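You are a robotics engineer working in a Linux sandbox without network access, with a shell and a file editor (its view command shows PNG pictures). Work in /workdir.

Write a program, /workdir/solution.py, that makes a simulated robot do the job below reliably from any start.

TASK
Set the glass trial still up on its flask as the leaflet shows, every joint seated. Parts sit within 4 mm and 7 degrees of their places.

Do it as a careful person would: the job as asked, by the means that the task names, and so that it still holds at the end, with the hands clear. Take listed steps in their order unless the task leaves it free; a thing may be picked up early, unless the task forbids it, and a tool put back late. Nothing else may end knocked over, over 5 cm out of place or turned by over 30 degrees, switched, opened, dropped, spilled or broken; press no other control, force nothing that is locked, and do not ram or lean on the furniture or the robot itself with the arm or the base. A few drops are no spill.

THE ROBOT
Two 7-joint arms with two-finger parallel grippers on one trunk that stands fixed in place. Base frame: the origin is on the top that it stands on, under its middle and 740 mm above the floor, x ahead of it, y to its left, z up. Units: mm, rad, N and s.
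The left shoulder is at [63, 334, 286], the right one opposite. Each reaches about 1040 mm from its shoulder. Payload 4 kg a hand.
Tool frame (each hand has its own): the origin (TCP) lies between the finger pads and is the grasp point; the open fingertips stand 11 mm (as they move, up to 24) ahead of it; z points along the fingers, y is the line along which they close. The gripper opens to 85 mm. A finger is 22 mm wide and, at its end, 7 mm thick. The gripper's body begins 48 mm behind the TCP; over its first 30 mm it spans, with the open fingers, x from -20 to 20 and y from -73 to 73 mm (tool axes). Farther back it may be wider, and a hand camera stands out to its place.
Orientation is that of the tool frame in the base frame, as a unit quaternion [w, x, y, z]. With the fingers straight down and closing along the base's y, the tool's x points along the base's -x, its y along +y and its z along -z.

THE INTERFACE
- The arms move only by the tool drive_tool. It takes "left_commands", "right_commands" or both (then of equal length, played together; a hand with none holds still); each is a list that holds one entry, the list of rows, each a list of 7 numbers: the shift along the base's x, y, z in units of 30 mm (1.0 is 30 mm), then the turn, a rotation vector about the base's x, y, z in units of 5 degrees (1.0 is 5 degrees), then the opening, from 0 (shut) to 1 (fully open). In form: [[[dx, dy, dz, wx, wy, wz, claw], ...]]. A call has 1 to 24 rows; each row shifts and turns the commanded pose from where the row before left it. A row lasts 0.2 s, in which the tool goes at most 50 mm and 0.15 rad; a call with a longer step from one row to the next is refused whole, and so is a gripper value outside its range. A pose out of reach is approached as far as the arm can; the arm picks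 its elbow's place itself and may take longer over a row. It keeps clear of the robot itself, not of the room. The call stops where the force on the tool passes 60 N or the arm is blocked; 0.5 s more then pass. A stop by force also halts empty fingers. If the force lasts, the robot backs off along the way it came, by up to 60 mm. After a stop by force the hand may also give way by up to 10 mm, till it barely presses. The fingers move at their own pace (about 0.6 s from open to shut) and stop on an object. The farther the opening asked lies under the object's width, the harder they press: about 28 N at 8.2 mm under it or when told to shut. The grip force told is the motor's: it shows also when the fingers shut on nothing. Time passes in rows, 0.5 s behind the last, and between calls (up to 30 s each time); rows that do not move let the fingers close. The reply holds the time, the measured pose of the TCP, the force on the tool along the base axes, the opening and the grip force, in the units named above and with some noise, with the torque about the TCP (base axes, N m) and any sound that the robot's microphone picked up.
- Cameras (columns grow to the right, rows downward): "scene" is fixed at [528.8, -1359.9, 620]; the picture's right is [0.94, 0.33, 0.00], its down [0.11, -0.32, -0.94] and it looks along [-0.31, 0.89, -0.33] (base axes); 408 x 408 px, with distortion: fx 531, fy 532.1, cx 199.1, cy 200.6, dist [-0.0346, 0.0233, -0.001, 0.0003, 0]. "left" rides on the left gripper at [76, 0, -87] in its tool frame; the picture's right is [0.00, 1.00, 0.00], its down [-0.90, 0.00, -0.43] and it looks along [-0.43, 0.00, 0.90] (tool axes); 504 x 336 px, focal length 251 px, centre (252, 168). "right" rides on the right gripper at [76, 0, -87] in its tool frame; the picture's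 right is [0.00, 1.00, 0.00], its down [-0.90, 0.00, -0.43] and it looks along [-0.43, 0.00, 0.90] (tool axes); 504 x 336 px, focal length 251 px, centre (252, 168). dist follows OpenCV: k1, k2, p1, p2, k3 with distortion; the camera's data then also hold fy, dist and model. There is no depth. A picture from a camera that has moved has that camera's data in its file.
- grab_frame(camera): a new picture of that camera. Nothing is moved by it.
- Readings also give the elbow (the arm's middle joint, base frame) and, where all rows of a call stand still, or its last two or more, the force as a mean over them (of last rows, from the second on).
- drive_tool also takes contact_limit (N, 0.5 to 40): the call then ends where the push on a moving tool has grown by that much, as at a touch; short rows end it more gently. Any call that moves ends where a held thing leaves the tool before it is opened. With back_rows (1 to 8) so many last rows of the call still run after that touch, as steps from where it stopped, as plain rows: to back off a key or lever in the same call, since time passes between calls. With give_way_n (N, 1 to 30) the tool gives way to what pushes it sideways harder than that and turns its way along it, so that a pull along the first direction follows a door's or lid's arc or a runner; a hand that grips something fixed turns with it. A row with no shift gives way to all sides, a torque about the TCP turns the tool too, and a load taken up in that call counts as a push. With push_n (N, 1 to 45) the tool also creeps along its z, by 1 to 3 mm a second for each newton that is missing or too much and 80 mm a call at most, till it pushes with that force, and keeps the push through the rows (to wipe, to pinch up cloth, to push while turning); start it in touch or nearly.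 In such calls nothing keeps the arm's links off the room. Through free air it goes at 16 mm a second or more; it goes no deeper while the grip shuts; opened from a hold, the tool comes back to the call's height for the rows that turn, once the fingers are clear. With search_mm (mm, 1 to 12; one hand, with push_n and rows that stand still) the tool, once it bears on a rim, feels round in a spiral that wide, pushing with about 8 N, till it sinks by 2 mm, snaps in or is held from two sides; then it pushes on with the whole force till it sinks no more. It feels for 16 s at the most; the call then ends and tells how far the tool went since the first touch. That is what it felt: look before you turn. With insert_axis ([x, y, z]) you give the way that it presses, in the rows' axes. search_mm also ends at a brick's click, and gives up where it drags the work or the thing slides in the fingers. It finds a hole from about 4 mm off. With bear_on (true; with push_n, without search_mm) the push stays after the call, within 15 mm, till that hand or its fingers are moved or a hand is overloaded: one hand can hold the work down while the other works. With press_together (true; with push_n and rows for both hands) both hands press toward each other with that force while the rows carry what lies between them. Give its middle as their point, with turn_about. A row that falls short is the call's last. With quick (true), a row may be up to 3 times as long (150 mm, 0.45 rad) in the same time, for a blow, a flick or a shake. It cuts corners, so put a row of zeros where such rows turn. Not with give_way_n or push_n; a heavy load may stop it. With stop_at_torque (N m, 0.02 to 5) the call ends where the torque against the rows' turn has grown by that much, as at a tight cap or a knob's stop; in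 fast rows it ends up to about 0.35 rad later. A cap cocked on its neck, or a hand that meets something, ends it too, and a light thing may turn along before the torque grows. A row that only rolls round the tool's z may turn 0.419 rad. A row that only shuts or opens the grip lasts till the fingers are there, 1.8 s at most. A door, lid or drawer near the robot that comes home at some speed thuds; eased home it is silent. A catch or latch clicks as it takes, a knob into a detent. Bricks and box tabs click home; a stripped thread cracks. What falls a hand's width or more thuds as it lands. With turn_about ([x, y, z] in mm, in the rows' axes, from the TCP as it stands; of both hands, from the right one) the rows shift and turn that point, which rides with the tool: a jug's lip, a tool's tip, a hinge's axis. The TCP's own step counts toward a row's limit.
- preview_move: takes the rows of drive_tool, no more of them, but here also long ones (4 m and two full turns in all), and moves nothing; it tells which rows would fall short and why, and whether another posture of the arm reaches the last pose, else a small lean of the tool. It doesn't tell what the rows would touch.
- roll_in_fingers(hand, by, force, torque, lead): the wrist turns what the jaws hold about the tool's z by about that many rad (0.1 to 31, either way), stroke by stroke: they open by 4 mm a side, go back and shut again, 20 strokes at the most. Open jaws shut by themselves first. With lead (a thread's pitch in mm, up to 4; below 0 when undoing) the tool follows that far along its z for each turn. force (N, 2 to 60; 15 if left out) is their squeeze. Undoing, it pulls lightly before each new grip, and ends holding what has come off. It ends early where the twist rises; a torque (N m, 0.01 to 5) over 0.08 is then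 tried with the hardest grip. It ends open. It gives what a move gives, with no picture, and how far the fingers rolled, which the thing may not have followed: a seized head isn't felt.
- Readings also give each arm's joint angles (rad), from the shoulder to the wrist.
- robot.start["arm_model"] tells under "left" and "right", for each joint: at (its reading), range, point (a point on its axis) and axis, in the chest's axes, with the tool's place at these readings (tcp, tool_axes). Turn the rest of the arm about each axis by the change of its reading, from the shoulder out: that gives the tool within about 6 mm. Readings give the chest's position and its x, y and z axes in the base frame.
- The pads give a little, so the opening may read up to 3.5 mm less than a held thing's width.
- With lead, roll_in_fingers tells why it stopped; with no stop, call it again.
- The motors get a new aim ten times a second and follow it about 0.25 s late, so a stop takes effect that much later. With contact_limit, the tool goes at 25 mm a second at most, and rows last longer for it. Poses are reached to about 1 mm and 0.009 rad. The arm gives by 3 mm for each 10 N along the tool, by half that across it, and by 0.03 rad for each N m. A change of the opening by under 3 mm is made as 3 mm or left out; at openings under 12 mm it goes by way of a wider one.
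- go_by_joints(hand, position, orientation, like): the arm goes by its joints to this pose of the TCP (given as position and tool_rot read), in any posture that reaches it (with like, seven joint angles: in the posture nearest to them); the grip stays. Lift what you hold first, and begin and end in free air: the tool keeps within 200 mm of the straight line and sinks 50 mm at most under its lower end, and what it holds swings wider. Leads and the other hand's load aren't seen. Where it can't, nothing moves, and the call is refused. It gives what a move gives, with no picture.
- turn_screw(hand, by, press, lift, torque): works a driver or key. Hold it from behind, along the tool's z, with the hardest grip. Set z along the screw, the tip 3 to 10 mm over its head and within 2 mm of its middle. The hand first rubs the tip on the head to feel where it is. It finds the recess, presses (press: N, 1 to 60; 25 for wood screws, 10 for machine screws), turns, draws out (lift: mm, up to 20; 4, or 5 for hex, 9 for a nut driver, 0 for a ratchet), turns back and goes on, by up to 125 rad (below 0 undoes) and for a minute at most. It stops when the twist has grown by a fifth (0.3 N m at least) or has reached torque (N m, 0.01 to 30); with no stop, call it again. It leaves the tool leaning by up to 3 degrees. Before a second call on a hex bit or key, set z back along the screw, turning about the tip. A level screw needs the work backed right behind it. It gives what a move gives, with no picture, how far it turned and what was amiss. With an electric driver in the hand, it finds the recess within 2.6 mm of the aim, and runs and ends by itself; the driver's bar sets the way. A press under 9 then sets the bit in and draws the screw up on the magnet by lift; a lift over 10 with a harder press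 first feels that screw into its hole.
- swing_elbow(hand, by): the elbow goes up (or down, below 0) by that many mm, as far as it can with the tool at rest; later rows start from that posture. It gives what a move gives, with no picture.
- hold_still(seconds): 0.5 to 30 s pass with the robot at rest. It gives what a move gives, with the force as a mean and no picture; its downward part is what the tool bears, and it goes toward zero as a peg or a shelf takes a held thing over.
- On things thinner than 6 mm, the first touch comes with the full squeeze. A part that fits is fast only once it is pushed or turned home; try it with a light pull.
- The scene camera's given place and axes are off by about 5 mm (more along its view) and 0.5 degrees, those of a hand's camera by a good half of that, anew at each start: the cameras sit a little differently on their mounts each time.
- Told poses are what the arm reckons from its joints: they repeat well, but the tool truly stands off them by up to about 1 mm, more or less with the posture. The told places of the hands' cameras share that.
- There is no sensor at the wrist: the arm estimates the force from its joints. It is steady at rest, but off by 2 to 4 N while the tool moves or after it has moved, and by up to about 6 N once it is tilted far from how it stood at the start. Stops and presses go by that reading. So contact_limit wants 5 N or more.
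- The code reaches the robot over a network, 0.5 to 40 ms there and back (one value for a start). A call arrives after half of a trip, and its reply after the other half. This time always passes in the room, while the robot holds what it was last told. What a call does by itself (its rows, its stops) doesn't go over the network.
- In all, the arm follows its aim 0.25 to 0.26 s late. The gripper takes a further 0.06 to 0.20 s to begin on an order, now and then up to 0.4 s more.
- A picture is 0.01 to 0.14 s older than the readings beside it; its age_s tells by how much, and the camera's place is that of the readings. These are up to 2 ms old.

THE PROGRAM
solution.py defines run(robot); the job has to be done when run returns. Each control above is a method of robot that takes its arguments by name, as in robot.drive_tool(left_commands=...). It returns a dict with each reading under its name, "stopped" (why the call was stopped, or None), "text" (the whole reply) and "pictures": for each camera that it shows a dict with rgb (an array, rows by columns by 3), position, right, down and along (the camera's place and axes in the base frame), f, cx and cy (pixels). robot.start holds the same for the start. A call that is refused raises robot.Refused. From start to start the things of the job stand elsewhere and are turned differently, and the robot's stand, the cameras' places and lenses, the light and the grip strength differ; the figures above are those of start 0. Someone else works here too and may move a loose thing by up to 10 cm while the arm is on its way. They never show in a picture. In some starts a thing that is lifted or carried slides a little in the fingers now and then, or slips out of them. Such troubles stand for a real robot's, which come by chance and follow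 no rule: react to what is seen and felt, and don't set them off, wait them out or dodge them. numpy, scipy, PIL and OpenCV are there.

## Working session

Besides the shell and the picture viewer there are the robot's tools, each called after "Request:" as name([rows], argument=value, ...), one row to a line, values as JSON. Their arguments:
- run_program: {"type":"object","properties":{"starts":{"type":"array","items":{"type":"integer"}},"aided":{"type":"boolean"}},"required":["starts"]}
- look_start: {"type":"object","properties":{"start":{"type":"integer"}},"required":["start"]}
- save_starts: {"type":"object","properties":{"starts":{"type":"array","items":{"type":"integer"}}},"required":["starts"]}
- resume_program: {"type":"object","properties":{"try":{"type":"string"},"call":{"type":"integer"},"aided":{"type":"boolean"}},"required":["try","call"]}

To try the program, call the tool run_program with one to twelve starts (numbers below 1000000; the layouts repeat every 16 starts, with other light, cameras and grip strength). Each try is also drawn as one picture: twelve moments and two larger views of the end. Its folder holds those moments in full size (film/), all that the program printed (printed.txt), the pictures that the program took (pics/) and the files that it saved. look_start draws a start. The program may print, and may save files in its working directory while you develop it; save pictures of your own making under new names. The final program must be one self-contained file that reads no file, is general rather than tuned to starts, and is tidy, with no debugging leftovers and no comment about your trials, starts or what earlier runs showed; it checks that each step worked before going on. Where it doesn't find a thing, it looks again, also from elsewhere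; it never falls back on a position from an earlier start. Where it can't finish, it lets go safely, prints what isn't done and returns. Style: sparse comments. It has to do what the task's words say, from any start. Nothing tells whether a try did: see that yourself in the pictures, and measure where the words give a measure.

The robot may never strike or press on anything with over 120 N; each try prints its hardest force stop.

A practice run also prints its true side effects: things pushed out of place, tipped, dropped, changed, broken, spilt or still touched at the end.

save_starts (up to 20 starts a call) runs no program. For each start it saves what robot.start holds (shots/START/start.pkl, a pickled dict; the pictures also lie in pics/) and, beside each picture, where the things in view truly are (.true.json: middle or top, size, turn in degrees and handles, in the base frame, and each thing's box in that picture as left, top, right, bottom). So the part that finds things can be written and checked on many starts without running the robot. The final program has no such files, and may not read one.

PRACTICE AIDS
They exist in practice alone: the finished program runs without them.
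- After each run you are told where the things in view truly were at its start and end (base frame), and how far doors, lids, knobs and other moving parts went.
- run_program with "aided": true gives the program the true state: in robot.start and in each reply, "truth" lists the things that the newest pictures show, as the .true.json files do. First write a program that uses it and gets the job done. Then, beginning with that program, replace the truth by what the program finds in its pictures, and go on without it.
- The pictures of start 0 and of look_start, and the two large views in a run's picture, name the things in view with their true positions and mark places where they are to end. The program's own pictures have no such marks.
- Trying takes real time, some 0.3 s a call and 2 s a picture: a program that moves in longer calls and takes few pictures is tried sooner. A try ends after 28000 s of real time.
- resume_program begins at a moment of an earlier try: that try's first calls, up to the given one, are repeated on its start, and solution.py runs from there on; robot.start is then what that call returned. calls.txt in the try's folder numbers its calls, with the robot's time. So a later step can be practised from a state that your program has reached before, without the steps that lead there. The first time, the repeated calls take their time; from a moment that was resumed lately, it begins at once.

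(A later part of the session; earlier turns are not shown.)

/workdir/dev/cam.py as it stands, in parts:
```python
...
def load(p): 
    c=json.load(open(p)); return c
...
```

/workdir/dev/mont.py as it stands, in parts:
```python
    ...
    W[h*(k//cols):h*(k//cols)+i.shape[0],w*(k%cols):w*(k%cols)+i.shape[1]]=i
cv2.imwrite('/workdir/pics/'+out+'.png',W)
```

Request:
run_program(starts=[6,7,8,9,10,11,12,13], aided=true)

```text
start 6: the program ran to its end; ended at 190 s after 165 calls; force stops 0; side effects: none; picture: runs/007_start6/film.png
truly, at the start (base frame, mm): packed column middle [165.0, 137.0, 66.0], turned 90.0 degrees; still head middle [171.0, -371.0, 68.0], turned 90.0 degrees; cold finger middle [165.0, 5.0, 51.0], turned 90.0 degrees; thermometer adapter middle [165.0, 71.0, 52.0], turned 90.0 degrees; thermometer middle [165.0, -502.0, 81.0], turned 90.0 degrees; feed funnel middle [166.0, -437.0, 76.0], turned 90.0 degrees; stopper middle [165.0, -305.0, 49.0], turned 90.0 degrees
truly, at the end (base frame, mm): packed column middle [115.0, -150.0, 156.0], turned 90.0 degrees; still head middle [121.0, -150.0, 214.0], turned 90.0 degrees; cold finger middle [115.0, -150.0, 257.0], turned 90.0 degrees; thermometer adapter middle [114.0, -189.0, 138.0], turned 90.0 degrees; thermometer middle [114.0, -189.0, 148.0], turned 90.0 degrees; feed funnel middle [116.0, -110.0, 162.0], turned 90.0 degrees; stopper middle [115.0, -109.0, 211.0], turned 90.0 degrees; trial still leaflet middle [-112.0, -494.0, 133.0], turned 86.0 degrees
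thermo [-0.3  0.2 -0.3]; thermo [-0.7 -0.4  0.1]; feed f [-0.3 -0.4 -0.2]; stoppe [ 0.2  0.8 -0.2]; packed [-0.1  0.2  0. ]; still  [ 0.3  0.6 -0.3]; cold f [0.1 0.2 0. ];

start 7: the program ran to its end; ended at 182 s after 163 calls; force stops 0; side effects: none; picture: runs/007_start7/film.png
truly, at the start (base frame, mm): packed column middle [165.0, 137.0, 66.0], turned 90.0 degrees; still head middle [171.0, -371.0, 68.0], turned 90.0 degrees; cold finger middle [165.0, 5.0, 51.0], turned 90.0 degrees; thermometer adapter middle [165.0, 71.0, 52.0], turned 90.0 degrees; thermometer middle [165.0, -502.0, 81.0], turned 90.0 degrees; feed funnel middle [167.0, -437.0, 76.0], turned 90.0 degrees; stopper middle [165.0, -305.0, 49.0], turned 90.0 degrees
truly, at the end (base frame, mm): packed column middle [115.0, -150.0, 156.0], turned 90.0 degrees; still head middle [121.0, -150.0, 214.0], turned 90.0 degrees; cold finger middle [115.0, -150.0, 257.0], turned 90.0 degrees; thermometer adapter middle [115.0, -189.0, 138.0], turned 90.0 degrees; thermometer middle [115.0, -188.0, 148.0], turned 90.0 degrees; feed funnel middle [116.0, -110.0, 162.0], turned 90.0 degrees; stopper middle [115.0, -110.0, 211.0], turned 90.0 degrees; trial still leaflet middle [-107.0, -441.0, 133.0], turned 88.0 degrees
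thermo [-0.8 -0.3 -0.3]; thermo [0.3 1.5 0.2]; feed f [-0.6 -0.7  0.1]; stoppe [0.  0.1 0. ]; packed [-0.4 -1.4 -5.3]; still  [-0.5  0.2 -0.2]; cold f [-0.4 -0.2 -0.1];

start 8: the program ran to its end; ended at 187 s after 165 calls; force stops 0; side effects: none; picture: runs/007_start8/film.png
truly, at the start (base frame, mm): packed column middle [165.0, 137.0, 66.0], turned 90.0 degrees; still head middle [171.0, -371.0, 68.0], turned 90.0 degrees; cold finger middle [165.0, 5.0, 51.0], turned 90.0 degrees; thermometer adapter middle [165.0, 71.0, 52.0], turned 90.0 degrees; thermometer middle [165.0, -502.0, 81.0], turned 90.0 degrees; feed funnel middle [166.0, -437.0, 76.0], turned 90.0 degrees; stopper middle [165.0, -305.0, 49.0], turned 90.0 degrees
truly, at the end (base frame, mm): packed column middle [115.0, -150.0, 156.0], turned 90.0 degrees; still head middle [121.0, -149.0, 214.0], turned 90.0 degrees; cold finger middle [115.0, -149.0, 257.0], turned 90.0 degrees; thermometer adapter middle [114.0, -190.0, 138.0], turned 91.0 degrees; thermometer middle [114.0, -190.0, 148.0], turned 83.0 degrees; feed funnel middle [116.0, -110.0, 162.0], turned 90.0 degrees; stopper middle [114.0, -111.0, 211.0], turned 90.0 degrees; trial still leaflet middle [-164.0, -445.0, 133.0], turned 98.0 degrees
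thermo [ 0.3 -0.2  0.3]; thermo [-0.2  0.5 -0.5]; feed f [-0.1  0.4 -0.7]; stoppe [-0.1 -1.  -0.3]; packed [-0.2 -0.2  0. ]; still  [ 0.2  0.  -1.3]; cold f [ 0.   0.3 -0.3];

start 9: the program ran to its end; ended at 187 s after 165 calls; force stops 0; side effects: none; picture: runs/007_start9/film.png
truly, at the start (base frame, mm): packed column middle [165.0, 137.0, 66.0], turned 90.0 degrees; still head middle [171.0, -371.0, 68.0], turned 90.0 degrees; cold finger middle [165.0, 5.0, 51.0], turned 90.0 degrees; thermometer adapter middle [165.0, 71.0, 52.0], turned 90.0 degrees; stopper middle [165.0, -305.0, 49.0], turned 90.0 degrees
truly, at the end (base frame, mm): packed column middle [115.0, -150.0, 156.0], turned 90.0 degrees; still head middle [121.0, -150.0, 214.0], turned 90.0 degrees; cold finger middle [115.0, -149.0, 257.0], turned 90.0 degrees; thermometer adapter middle [116.0, -190.0, 138.0], turned 90.0 degrees; thermometer middle [116.0, -190.0, 148.0], turned 90.0 degrees; feed funnel middle [117.0, -110.0, 162.0], turned 90.0 degrees; stopper middle [116.0, -110.0, 211.0], turned 90.0 degrees; trial still leaflet middle [-127.0, -409.0, 133.0], turned 89.0 degrees
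thermo [ 0.1 -0.2  0. ]; thermo [-0.1 -0.3  0.4]; feed f [-0.1  0.1  0.4]; stoppe [ 0.5 -0.8  0.1]; packed [ 0.3  0.3 -0.2]; still  [-0.1  0.7 -0.1]; cold f [-0.3 -0.3 -0.1];

start 10: the program ran to its end; ended at 188 s after 165 calls; force stops 0; side effects: none; picture: runs/007_start10/film.png
truly, at the start (base frame, mm): packed column middle [165.0, 137.0, 66.0], turned 90.0 degrees; still head middle [171.0, -371.0, 68.0], turned 90.0 degrees; thermometer middle [165.0, -502.0, 81.0], turned 90.0 degrees; feed funnel middle [166.0, -437.0, 76.0], turned 90.0 degrees; stopper middle [165.0, -305.0, 49.0], turned 90.0 degrees
truly, at the end (base frame, mm): packed column middle [115.0, -150.0, 156.0], turned 90.0 degrees; still head middle [121.0, -150.0, 214.0], turned 90.0 degrees; cold finger middle [114.0, -150.0, 257.0], turned 91.0 degrees; thermometer adapter middle [114.0, -189.0, 138.0], turned 90.0 degrees; thermometer middle [114.0, -189.0, 148.0], turned 90.0 degrees; feed funnel middle [116.0, -110.0, 162.0], turned 90.0 degrees; stopper middle [115.0, -109.0, 211.0], turned 90.0 degrees; trial still leaflet middle [-168.0, -361.0, 133.0], turned 92.0 degrees
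thermo [-0.2 -0.2 -0.3]; thermo [-0.5  0.6 -0.1]; feed f [ 0.1 -0.2 -0.3]; stoppe [ 0.3  1.2 -0.2]; packed [-0.4 -0.2  0. ]; still  [0.2 0.7 0. ]; cold f [-0.3 -0.2 -0.1];

start 11: the program ran to its end; ended at 188 s after 165 calls; force stops 0; side effects: none; picture: runs/007_start11/film.png
truly, at the start (base frame, mm): still head middle [171.0, -371.0, 68.0], turned 90.0 degrees; thermometer middle [165.0, -502.0, 81.0], turned 90.0 degrees; feed funnel middle [167.0, -437.0, 76.0], turned 90.0 degrees; stopper middle [165.0, -305.0, 49.0], turned 90.0 degrees
truly, at the end (base frame, mm): packed column middle [115.0, -150.0, 156.0], turned 90.0 degrees; still head middle [121.0, -149.0, 214.0], turned 90.0 degrees; cold finger middle [115.0, -149.0, 257.0], turned 90.0 degrees; thermometer adapter middle [115.0, -189.0, 138.0], turned 90.0 degrees; thermometer middle [115.0, -188.0, 148.0], turned 89.0 degrees; feed funnel middle [117.0, -110.0, 162.0], turned 90.0 degrees; stopper middle [116.0, -110.0, 211.0], turned 90.0 degrees; trial still leaflet middle [-132.0, -433.0, 133.0], turned 91.0 degrees
thermo [-0.3 -0.1 -0.2]; thermo [-0.   0.2  0.3]; feed f [-0.5  0.1  0.2]; stoppe [ 0.3 -1.   0.1]; packed [0.4 0.3 2.6]; still  [ 0.2  0.4 -0.3]; cold f [ 0.   0.6 -0.6];

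start 12: the program ran to its end; ended at 192 s after 165 calls; force stops 0; side effects: none; picture: runs/007_start12/film.png
truly, at the start (base frame, mm): packed column middle [165.0, 137.0, 66.0], turned 90.0 degrees; still head middle [171.0, -371.0, 68.0], turned 90.0 degrees; cold finger middle [165.0, 5.0, 51.0], turned 90.0 degrees; thermometer adapter middle [165.0, 71.0, 52.0], turned 90.0 degrees; thermometer middle [165.0, -502.0, 81.0], turned 90.0 degrees; feed funnel middle [166.0, -437.0, 76.0], turned 90.0 degrees; stopper middle [165.0, -305.0, 49.0], turned 90.0 degrees
truly, at the end (base frame, mm): packed column middle [115.0, -150.0, 156.0], turned 90.0 degrees; still head middle [121.0, -150.0, 214.0], turned 90.0 degrees; cold finger middle [114.0, -150.0, 257.0], turned 91.0 degrees; thermometer adapter middle [115.0, -189.0, 138.0], turned 90.0 degrees; thermometer middle [115.0, -189.0, 148.0], turned 90.0 degrees; feed funnel middle [116.0, -110.0, 162.0], turned 91.0 degrees; stopper middle [115.0, -111.0, 211.0], turned 90.0 degrees; trial still leaflet middle [-155.0, -345.0, 133.0], turned 78.0 degrees
thermo [ 0.4  0.2 -0.3]; thermo [-1.   0.6  0.3]; feed f [0.2 0.2 0.5]; stoppe [-0.4 -0.9  0.3]; packed [ 0.3  0.2 -0.4]; still  [ 0.3  0.6 -0.1]; cold f [-0.2  0.4 -0.1];

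start 13: the program ran to its end; ended at 185 s after 165 calls; force stops 0; side effects: none; picture: runs/007_start13/film.png
truly, at the start (base frame, mm): packed column middle [165.0, 137.0, 66.0], turned 90.0 degrees; still head middle [171.0, -371.0, 68.0], turned 90.0 degrees; cold finger middle [165.0, 5.0, 51.0], turned 90.0 degrees; thermometer adapter middle [165.0, 71.0, 52.0], turned 90.0 degrees; thermometer middle [165.0, -502.0, 81.0], turned 90.0 degrees; feed funnel middle [166.0, -437.0, 76.0], turned 90.0 degrees; stopper middle [165.0, -305.0, 49.0], turned 90.0 degrees
truly, at the end (base frame, mm): packed column middle [115.0, -150.0, 156.0], turned 90.0 degrees; still head middle [121.0, -149.0, 214.0], turned 90.0 degrees; cold finger middle [114.0, -149.0, 257.0], turned 100.0 degrees; thermometer adapter middle [114.0, -191.0, 138.0], turned 90.0 degrees; thermometer middle [114.0, -190.0, 148.0], turned 91.0 degrees; feed funnel middle [117.0, -110.0, 162.0], turned 90.0 degrees; stopper middle [115.0, -110.0, 211.0], turned 90.0 degrees; trial still leaflet middle [-182.0, -410.0, 133.0], turned 87.0 degrees
thermo [-0.2  0.2 -0.4]; thermo [-0.6  0.3 -0. ]; feed f [-0.1  0.2 -0.1]; stoppe [ 0.1 -0.1  0. ]; packed [ 0.6  0.1 -0.2]; still  [ 0.5 -0.1 -0.4]; cold f [-0.5 -0.5 -0.7];
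```

```bash
cd /workdir; sed -n '/== packed/,/== still/p' runs/007_start7/log.txt | cut -c1-145 | tail -13;sed -n '/== packed/,/== still/p' runs/007_start11/log.txt | cut -c1-145 | sed -n 5,13p; sed -n '/== cold/,$p' runs/007_start13/log.txt | cut -c1-145 | sed -n 4,14p; grep stopped\' runs/007_start13/log.txt; grep -h heard runs/007*/log.txt | cut -c1-150
```

```text
 118.3 [164.6 137.9 155.4] e [-0.4  0.9 -0.6] [-0.3 -0.2  0.2] F [1.3, -0.4, -1.0] w 46.4 0.0 rel [0.4, -0.9, -89.4] y90.0 t0
 120.8 [164. 138. 105.] e [-1.  1. -1.] [0.  0.  0.1] F [1.3, 1.2, 0.6] w 46.4 0.0 rel [1.0, -1.0, -39.0] y90.0 t0
 121.9 [164.1 138.  105.1]  F [1.3, 1.0, 1.1] w 24.3 44.7 rel [0.9, -1.0, -39.1] y90.0 t1
 123.3 [163.7 138.5 140.5] e [-0.4  0.5 -0.6] [-0.1 -0.1  0.2] F [0.7, 0.6, -2.6] w 24.3 44.5 rel [0.3, -0.5, -38.5] y90.0 t1
 124.2 [229.7 178.6 140.1] e [-0.3  0.6 -1. ] [-0.1  0.1  0.2] F [0.1, -0.2, -1.1] w 24.0 44.6 rel [1.3, 2.4, -36.1] y90.0 t3
 126.7 [ 249.1 -149.1  322.9] e [-0.9 -0.1 -1.2] [ 0.2 -0.   0.2] F [0.6, 2.3, -1.0] w 24.0 44.0 rel [1.9, 2.1, -35.9] y90.0 t3
 128.0 [ 113.1 -148.7  324. ] e [-1.   0.3 -0.1] [-0.  -0.2  0.1] F [2.4, 0.5, -0.7] w 24.0 44.7 rel [0.9, 1.7, -34.0] y90.0 t1
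 129.1 [ 113.8 -149.1  226. ] e [-0.3 -0.1 -1.1] [-0.1 -0.1  0.2] F [2.2, -0.4, 0.3] w 24.0 44.5 rel [1.2, 1.1, -34.0] y90.0 t1
 131.3 [ 113.7 -150.4  189.8] e [-0.4 -1.4  0.7] [-0.7 -0.2  0.1] F [1.5, -2.9, 2.3] w 24.0 44.6 rel [1.3, 0.4, -33.8] y90.0 t1
   over seat [-0.4 -1.4 -5.3]
 132.6 [ 113.7 -150.3  189.7]  F [0.9, 0.7, 0.4] w 33.9 0.1 rel [1.3, 0.3, -33.7] y90.0 t0
 133.9 [ 113.5 -149.7  233.6] e [-0.2  0.6 -1.1] [0.1 0.1 0.1] F [1.6, 0.4, -2.6] w 33.9 0.1 rel [1.5, -0.3, -77.6] y90.0 t0
===== still head
 126.2 [165.  138.2 105.9]  F [0.6, 0.0, 1.0] w 24.5 19.8 rel [0.0, -1.2, -39.9] y90.0 t0
 127.5 [164.8 139.3 142. ] e [-0.2  1.1  0.1] [ 0.3  0.  -0.1] F [0.1, -0.4, -0.8] w 24.5 19.4 rel [0.2, -1.3, -40.0] y90.0 t0
 128.6 [229.9 179.5 141.4] e [-0.1  1.3 -0.5] [0.2 0.1 0.1] F [1.3, -0.4, -1.8] w 24.5 19.9 rel [0.1, -1.5, -39.4] y90.0 t0
 131.2 [ 250.1 -147.5  324.7] e [ 0.1  1.3 -0.2] [ 0.3  0.  -0.1] F [1.4, -0.8, -0.5] w 24.5 19.9 rel [-1.1, -0.5, -42.7] y90.0 t0
 132.6 [ 114.7 -146.9  325.2] e [-0.3  1.9  0.3] [ 0.2 -0.   0.1] F [0.8, -1.2, -1.8] w 24.5 20.1 rel [-0.7, -1.1, -42.2] y90.0 t0
 133.7 [ 114.8 -147.9  228.3] e [-0.2  0.9  0.4] [ 0.1  0.1 -0.1] F [-0.1, 0.3, -0.9] w 24.5 19.4 rel [-0.8, -1.1, -42.3] y90.0 t0
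 136.0 [ 115.4 -148.5  198.5] e [0.4 0.3 8.6] [0. 0. 0.] F [2.3, -2.1, 0.0] w 24.5 19.6 rel [-0.4, -1.5, -42.5] y90.0 t0 stopped in row 8 (left h
   over seat [0.4 0.3 2.6]
 137.1 [ 115.6 -148.7  198.4] e [ 0.2 -0.2  4.9] [ 0.2 -0.  -0.1] F [2.5, -0.7, 8.2] w 24.5 19.4 rel [-0.6, -1.3, -42.4] y90.0 t0
 164.9 [163.8   5.6  87.7] e [-1.2  0.6  0.7] [-0.1  0.1 -0.1] F [-0.2, -0.2, 0.8] w 46.2 0.0 rel [1.2, -0.6, -36.7] y90.0 t0
 166.6 [163.8   5.6  87.9]  F [0.1, -0.4, 0.9] w 24.1 22.0 rel [1.2, -0.6, -35.9] y90.0 t2
 168.3 [162.8   6.1 142.4] e [-1.   0.5  0.5] [-0.1  0.1 -0.1] F [0.1, 0.6, -0.4] w 24.1 21.7 rel [0.2, -0.1, -36.4] y90.0 t2
 169.3 [229.3  46.5 142.4] e [-0.7  0.9  0.5] [-0.1  0.1 -0.1] F [-0.3, -1.2, -0.1] w 24.1 21.8 rel [0.7, -0.5, -36.4] y90.0 t2
 171.5 [ 249.  -149.3  354. ] e [-1.   0.1  1.1] [-0.1  0.1 -0.1] F [1.0, 1.0, -0.7] w 23.5 21.7 rel [0.0, 0.3, -36.0] y100.0 t1
 172.8 [ 112.9 -149.4  354.2] e [-0.9  0.   1.3] [-0.2 -0.1 -0.1] F [0.5, -0.7, -0.7] w 23.5 21.7 rel [0.1, -0.6, -36.2] y100.0 t1
 173.7 [ 112.9 -149.6  347.2] e [-0.9 -0.2  1.3] [-0.1  0.1 -0.1] F [-0.2, 0.4, 0.8] w 23.5 21.3 rel [0.1, -0.4, -36.2] y100.0 t1
 176.6 [ 113.3 -149.9  293.2] e [-0.5 -0.5  5.3] [-0.2  0.1 -0.1] F [-1.0, 0.1, 7.8] w 23.5 21.7 rel [0.7, -0.1, -36.2] y100.0 t1
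   over seat [-0.5 -0.5 -0.7]
 177.3 [ 112.5 -150.   293.2] e [-0.8 -0.1  5. ] [-0.2  0.1 -0.1] F [-0.1, 0.9, 7.3] w 23.5 21.3 rel [0.5, 0.0, -36.2] y100.0 t1
 178.4 [ 112.5 -149.9  294.5] e [-0.8  0.   1.3] [-0.1  0.1 -0.1] F [-0.6, 0.1, 0.9] w 23.5 21.6 rel [0.5, -0.1, -36.5] y100.0 t1
{'stopped': None, 'text': 'left hand would fall short: row 1, 2, 3 (row 1: joint 4 at its end (1 is at the shoulder); short by 279.0 mm and 0.0 rad; no clear posture reaches the last pose from here)', 'left hand would fall short': 'row 1, 2, 3 (row 1: joint 4 at its end (1 is at the shoulder); short by 279.0 mm and 0.0 rad; no clear posture reaches the last pose from here)', 'pictures': {}}
```

```bash
cd /workdir; cat > dev/pm.py <<'E'
import sys,cv2,numpy as np,pickle
out=sys.argv[1]; cols=int(sys.argv[2]); sc=float(sys.argv[3]); crop=sys.argv[4]
ims=[np.ascontiguousarray(pickle.load(open(f,'rb'))['rgb'][::-1,::-1,::-1]) for f in sys.argv[5:]]
if crop!='-':
    a,b,c,d=map(int,crop.split(',')); ims=[i[b:d,a:c] for i in ims]
ims=[cv2.resize(i,None,fx=sc,fy=sc,interpolation=cv2.INTER_CUBIC) for i in ims]
h=max(i.shape[0] for i in ims);w=max(i.shape[1] for i in ims)
W=np.zeros((h*((len(ims)+cols-1)//cols),w*cols,3),np.uint8)
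for k,i in enumerate(ims):
    cv2.putText(i,sys.argv[5+k].split('start')[-1][:-4],(3,14),0,.5,(0,255,255),1)
    W[h*(k//cols):h*(k//cols)+i.shape[0],w*(k%cols):w*(k%cols)+i.shape[1]]=i
cv2.imwrite('/workdir/pics/'+out+'.png',W)
E
R=runs/007_start8; python3 dev/pm.py a 4 0.9 - $R/s?.pkl $R/c?.pkl runs/007_start{6,7,9,10}/c2.pkl runs/007_start{11,12,13}/c2.pkl $R/end.pkl
```

```text
(no output)
```

View /workdir/pics/a.png

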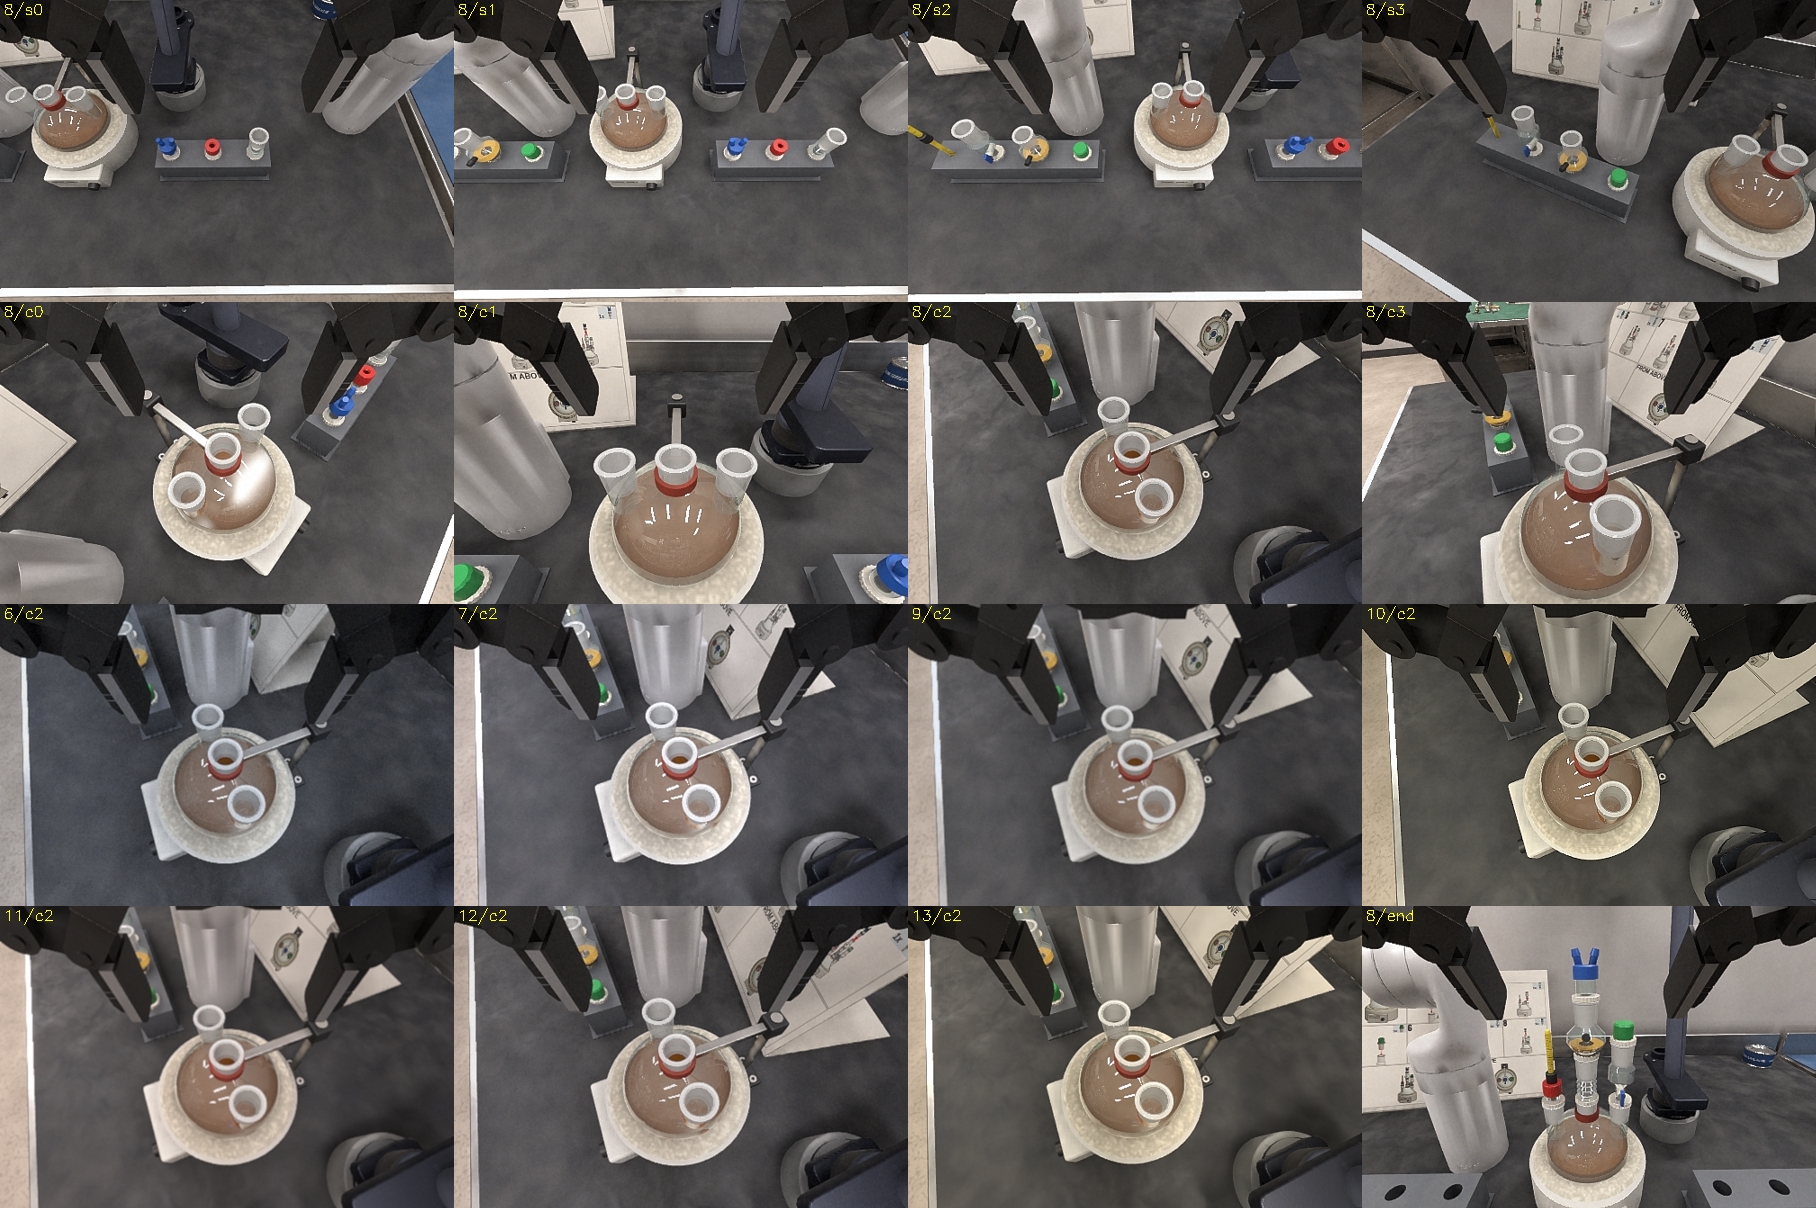

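```bash
cd /workdir; R=runs/007_start8; python3 dev/pm.py a 7 2.3 196,40,308,300 $R/p?c.pkl $R/p?d.pkl $R/p?f.pkl
```

```text
(no output)
```

View /workdir/pics/a.png

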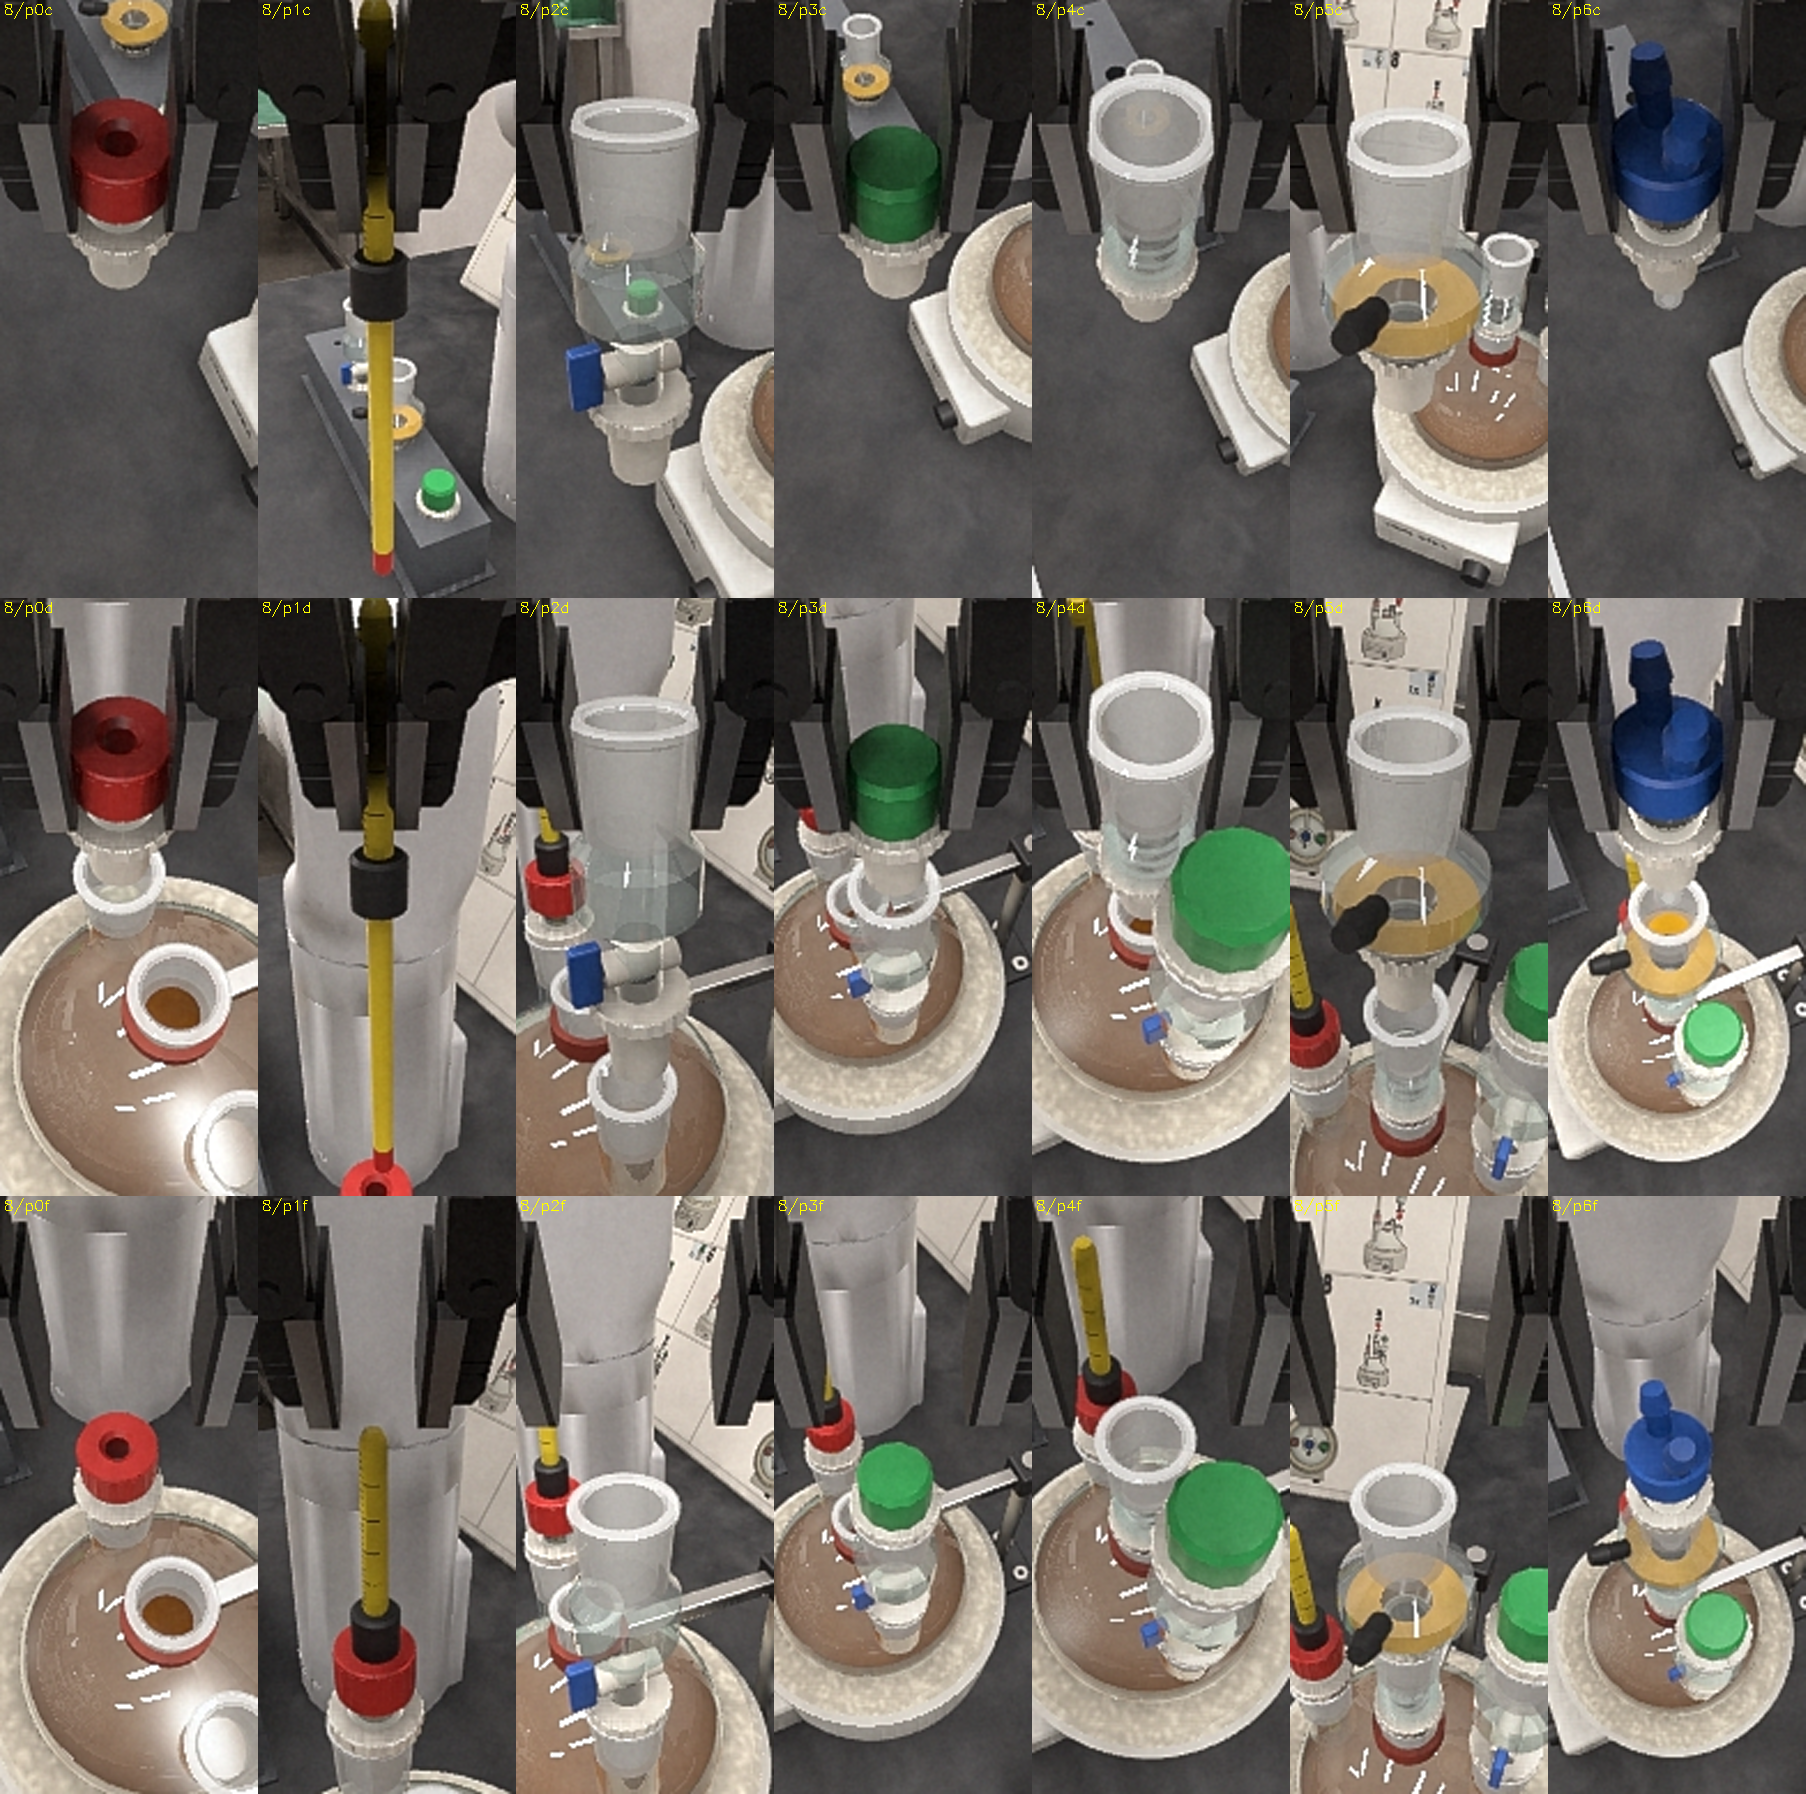

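```bash
cd /workdir; ls; ls dev runs runs/007_start6 | head -150; cat dev/lib.py dev/e5.py
```

```text
dev
pics
runs
shots
solution.py
start0
dev:
cam.py
e1.py
e2.py
e3.py
e4.py
e5.py
kin.py
lib.py
mont.py
plans.txt
pm.py
rect.py
t1.py
t2.py
t3.py
t4.py
t5.py

runs:
002_start1
003_start1
003_start3
004_start1
005_start1
006_start0
006_start2
006_start3
006_start4
006_start5
006_start8
007_start10
007_start11
007_start12
007_start13
007_start6
007_start7
007_start8
007_start9

runs/007_start6:
c0.pkl
c1.pkl
c2.pkl
c3.pkl
calls.txt
end.pkl
film
film.png
log.txt
p0a.pkl
p0b.pkl
p0c.pkl
p0d.pkl
p0e.pkl
p0f.pkl
p1a.pkl
p1b.pkl
p1c.pkl
p1d.pkl
p1e.pkl
p1f.pkl
p2a.pkl
p2b.pkl
p2c.pkl
p2d.pkl
p2e.pkl
p2f.pkl
p3a.pkl
p3b.pkl
p3c.pkl
p3d.pkl
p3e.pkl
p3f.pkl
p4a.pkl
p4b.pkl
p4c.pkl
p4d.pkl
p4e.pkl
p4f.pkl
p5a.pkl
p5b.pkl
p5c.pkl
p5d.pkl
p5e.pkl
p5f.pkl
p6a.pkl
p6b.pkl
p6c.pkl
p6d.pkl
p6e.pkl
p6f.pkl
pics
printed.txt
s0.pkl
s1.pkl
s2.pkl
s3.pkl
solution.py
import numpy as np, cv2, pickle, json
from scipy.spatial.transform import Rotation as Rot
np.set_printoptions(precision=2,suppress=True,linewidth=160)
DOWN=np.diag([-1.,1,-1])
def rz(d): return Rot.from_euler('z',d,degrees=True).as_matrix()
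def ry(d): return Rot.from_euler('y',d,degrees=True).as_matrix()
def rx(d): return Rot.from_euler('x',d,degrees=True).as_matrix()
def q2R(q): return Rot.from_quat([q[1],q[2],q[3],q[0]]).as_matrix()
def R2q(R):
    q=Rot.from_matrix(R).as_quat(); return [float(q[3]),float(q[0]),float(q[1]),float(q[2])]
CAMP=np.array([76.,0,-87]); _a=np.radians(25.45)
CAMR=np.array([[0,1,0],[-np.cos(_a),0,-np.sin(_a)],[-np.sin(_a),0,np.cos(_a)]])
def look_pose(eye,target,right=None):
    a=np.array(target,float)-eye; a/=np.linalg.norm(a)
    if right is None: r=np.cross(a,[0,0,1.])
    else: r=np.array(right,float)-a*(a@right)
    r/=np.linalg.norm(r); d=np.cross(a,r)
    R=np.array([r,d,a]).T@CAMR
    return np.array(eye,float)-R@CAMP,R
class B:
    def __init__(s,robot):
        s.r=robot; s.last=robot.start; s.claw={h:min(1,robot.start[h+'_gripper_width']/85) for h in('left','right')}; s.n=0
    def pose(s,h): return np.array(s.last[h+'_position'],float),q2R(s.last[h+'_tool_rot'])
    def rows(s,h,p,R,claw,step,rs):
        p0,R0=s.pose(h)
        p=p0 if p is None else np.array(p,float); R=R0 if R is None else R
        w=Rot.from_matrix(R@R0.T).as_rotvec()
        n=max(1,int(np.ceil(max(np.linalg.norm(p-p0)/step,np.linalg.norm(w)/rs))))
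        return [[float(x) for x in [*((p-p0)/30/n),*(np.degrees(w)/5/n),claw]]]*n
    def move(s,h,p=None,R=None,claw=None,step=40,rs=0.13,**kw):
        if claw is not None: s.claw[h]=claw
        rows=s.rows(h,p,R,s.claw[h],step,rs)
        for i in range(0,len(rows),24):
            s.last=s.r.drive_tool(**{h+'_commands':[rows[i:i+24]]},**kw)
            if s.last['stopped']: break
        s.say(h,p,R); return s.last
    def say(s,h,p=None,R=None):
        p1,R1=s.pose(h); L=s.last
        print(h,'t',L['clock'],'at',p1,'err',None if p is None else p1-p,None if R is None else np.degrees(Rot.from_matrix(R1@R.T).as_rotvec()),'F',L[h+'_force'],'w',L[h+'_gripper_width'],L[h+'_grasp_force'],'q',L[h+'_joint angles'],L['stopped'])
    def joints(s,h,p,R,like=None):
        kw={} if like is None else {'like':[float(x) for x in like]}
        try:
            s.last=s.r.go_by_joints(hand=h,position=[float(x) for x in p],orientation=R2q(R),**kw); s.say(h,p,R); return True
        except s.r.Refused as e:
            print('refused',e); return False
    def grab(s,cam,name):
        r=s.r.grab_frame(camera=cam); pic=r['pictures'][cam]
        d=dict(pic); 
        if cam!='scene': d['tcp']=s.last[cam+'_position']; d['rot']=s.last[cam+'_tool_rot']; d['w']=s.last[cam+'_gripper_width']
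        pickle.dump(d,open(name+'.pkl','wb'))
        cv2.imwrite(name+'.png',np.asarray(pic['rgb'])[:,:,::-1]); return pic
PARTS=[('thermometer adapter',(165,71,84),-112.5,0,22.5,(115,-190),136),
('thermometer',(165,-502.6,139),-112.5,36,6.5,(115,-190),164),
('feed funnel',(165,-437,122),-112.5,30,24,(115,-110),136),
('stopper',(165,-305,81),-112.5,5,21,(115,-110),212),
('packed column',(165,137,106),-112.5,0,24,(115,-150),140),
('still head',(165,-371,114),-157.5,20,24,(115,-150),196),
('cold finger',(165,5,87),-112.5,0,24,(115,-150),256)]
def ori(y,t): return rz(y)@ry(-t)@DOWN
LOG=open('log.txt','w')
def log(*a): print(*a,file=LOG,flush=True)
class B2(B):
    name=None; cmd=None
    def rows(s,h,p,R,claw,step,rs):
        p0,R0=s.cmd
        p=p0 if p is None else np.array(p,float); R=R0 if R is None else R
        w=Rot.from_matrix(R@R0.T).as_rotvec()
        n=max(1,int(np.ceil(max(np.linalg.norm(p-p0)/step,np.linalg.norm(w)/rs))))
        s.cmd=(p,R)
        return [[float(x) for x in [*((p-p0)/30/n),*(np.degrees(w)/5/n),claw]]]*n
    def say(s,h,p=None,R=None):
        p1,R1=s.pose(h); L=s.last
        if s.cmd is None or L['stopped'] or (np.linalg.norm(s.cmd[0]-p1)>6): s.cmd=(p1,R1)
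        ex=[l for l in L['text'].split('\n') if not l.startswith(('left','right','chest','clock','pictures','truth'))]
        T=[t for t in L.get('truth',[]) if t['name']==s.name]
        e='' if p is None else f'e {(p1-p).round(1)} {np.degrees(Rot.from_matrix(R1@s.cmd[1].T).as_rotvec()).round(1)}'
        log(f"{L['clock']:6.1f}",p1,e,'F',L[h+'_force'],'w',L[h+'_gripper_width'],L[h+'_grasp_force'],*[f"rel {(np.array(t['centre'])-p1).round(1).tolist()} y{t['yaw']} t{t['tilt']}" for t in T],*[x[:90] for x in ex])
    def grab(s,cam,name):
        r=s.r.grab_frame(camera=cam); d=dict(r['pictures'][cam]); d['truth']=r.get('truth')
        d['tcp']=s.last['left_position']; d['rot']=s.last['left_tool_rot']; d['w']=s.last['left_gripper_width']
        pickle.dump(d,open(name+'.pkl','wb'))
def run(robot):
    b=B2(robot); h='left'
    m=robot.start['arm_model']['right']; q=[0,-0.45,1.3,1.75,0.45,1.55,-1.0]
    p=np.array(m['tcp'])+robot.start['chest position']; R=np.array(m['tool_axes']).T
    for i in range(6,-1,-1):
        Ri=Rot.from_rotvec(np.array(m['axis'][i])*(q[i]-m['at'][i])).as_matrix(); c=np.array(m['point'][i])+robot.start['chest position']
        p=Ri@(p-c)+c; R=Ri@R
    b.joints('right',p,R,q); b.cmd=None
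    b.joints(h,np.array([240,90,290.]),ori(180,0),[0.8,0.15,0,1.7,0,1.3,-0.8]); b.grab(h,'s0')
    for i,(p,y,t) in enumerate([((240,-80,290),180,0),((235,-230,280),180,0),((235,-320,250),-155,12)]):
        b.move(h,p,ori(y,t)); b.grab(h,f's{i+1}')
    r=robot.preview_move(left_commands=[[[0,-10,0,0,0,0,1],[0,10,0,0,0,0,1],[-5,0,-5,0,0,0,1]]]); log({k:v for k,v in r.items() if k not in('truth',)})
    for i,(y,t,z) in enumerate([(-230,0,205),(-180,20,190),(-112.5,0,205),(-112.5,25,190)]):
        b.move(h,[115,-150,z],ori(y,t)); b.grab(h,f'c{i}')
    for k,(name,p,yaw,t,w,s,zs) in enumerate(PARTS):
        log('=====',name); b.name=name; tag=f'p{k}'
        R=ori(yaw,t); p=np.array(p,float)
        zt=max(200,b.pose(h)[0][2])
        b.move(h,[220,b.pose(h)[0][1],zt],R,claw=(w+22)/85)
        if p[1]<-200: b.move(h,[220,-280,200],R)
        b.move(h,p+[0,0,50],R); b.grab(h,tag+'a')
        b.move(h,p,R,step=10,contact_limit=10)
        b.move(h,claw=0); b.grab(h,tag+'b')
        g=b.pose(h)[0]
        ref=97 if name=='thermometer' else 50
        below={'thermometer':94,'cold finger':44}.get(name,24)
        seat=np.array([s[0]+g[0]-p[0],s[1]+g[1]-p[1],zs+g[2]-ref])
        up=54 if below>24 else 36
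        b.move(h,g+[0,0,up],R,step=10)
        zc=max(seat[2]+below+15,200)
        if name in('packed column','still head','cold finger'): zc=max(zc,g[2]-50+below+245)
        b.move(h,[230,g[1]+40,g[2]+up],R)
        b.move(h,[250,seat[1],zc],R); b.grab(h,tag+'c')
        b.move(h,[*seat[:2],zc],R)
        b.move(h,seat+[0,0,below+8],R); b.grab(h,tag+'d')
        b.move(h,seat-[0,0,6],R,step=5,contact_limit=8)
        d=b.pose(h)[0]-seat; log('   over seat',d); print(name[:6],d,end='; ')
        if abs(d[2])<3:
            c=b.pose(h)[0]
            b.move(h,c-[0,0,5],R,step=2); b.move(h,c,R,step=3)
        b.move(h,claw=(w+10)/85); b.grab(h,tag+'e')
        b.move(h,b.pose(h)[0]+[0,0,45],R,step=15); b.grab(h,tag+'f')
    b.move(h,[220,-150,350]); b.move(h,[225,-150,280],ori(180,40),claw=1); b.grab(h,'end')
```

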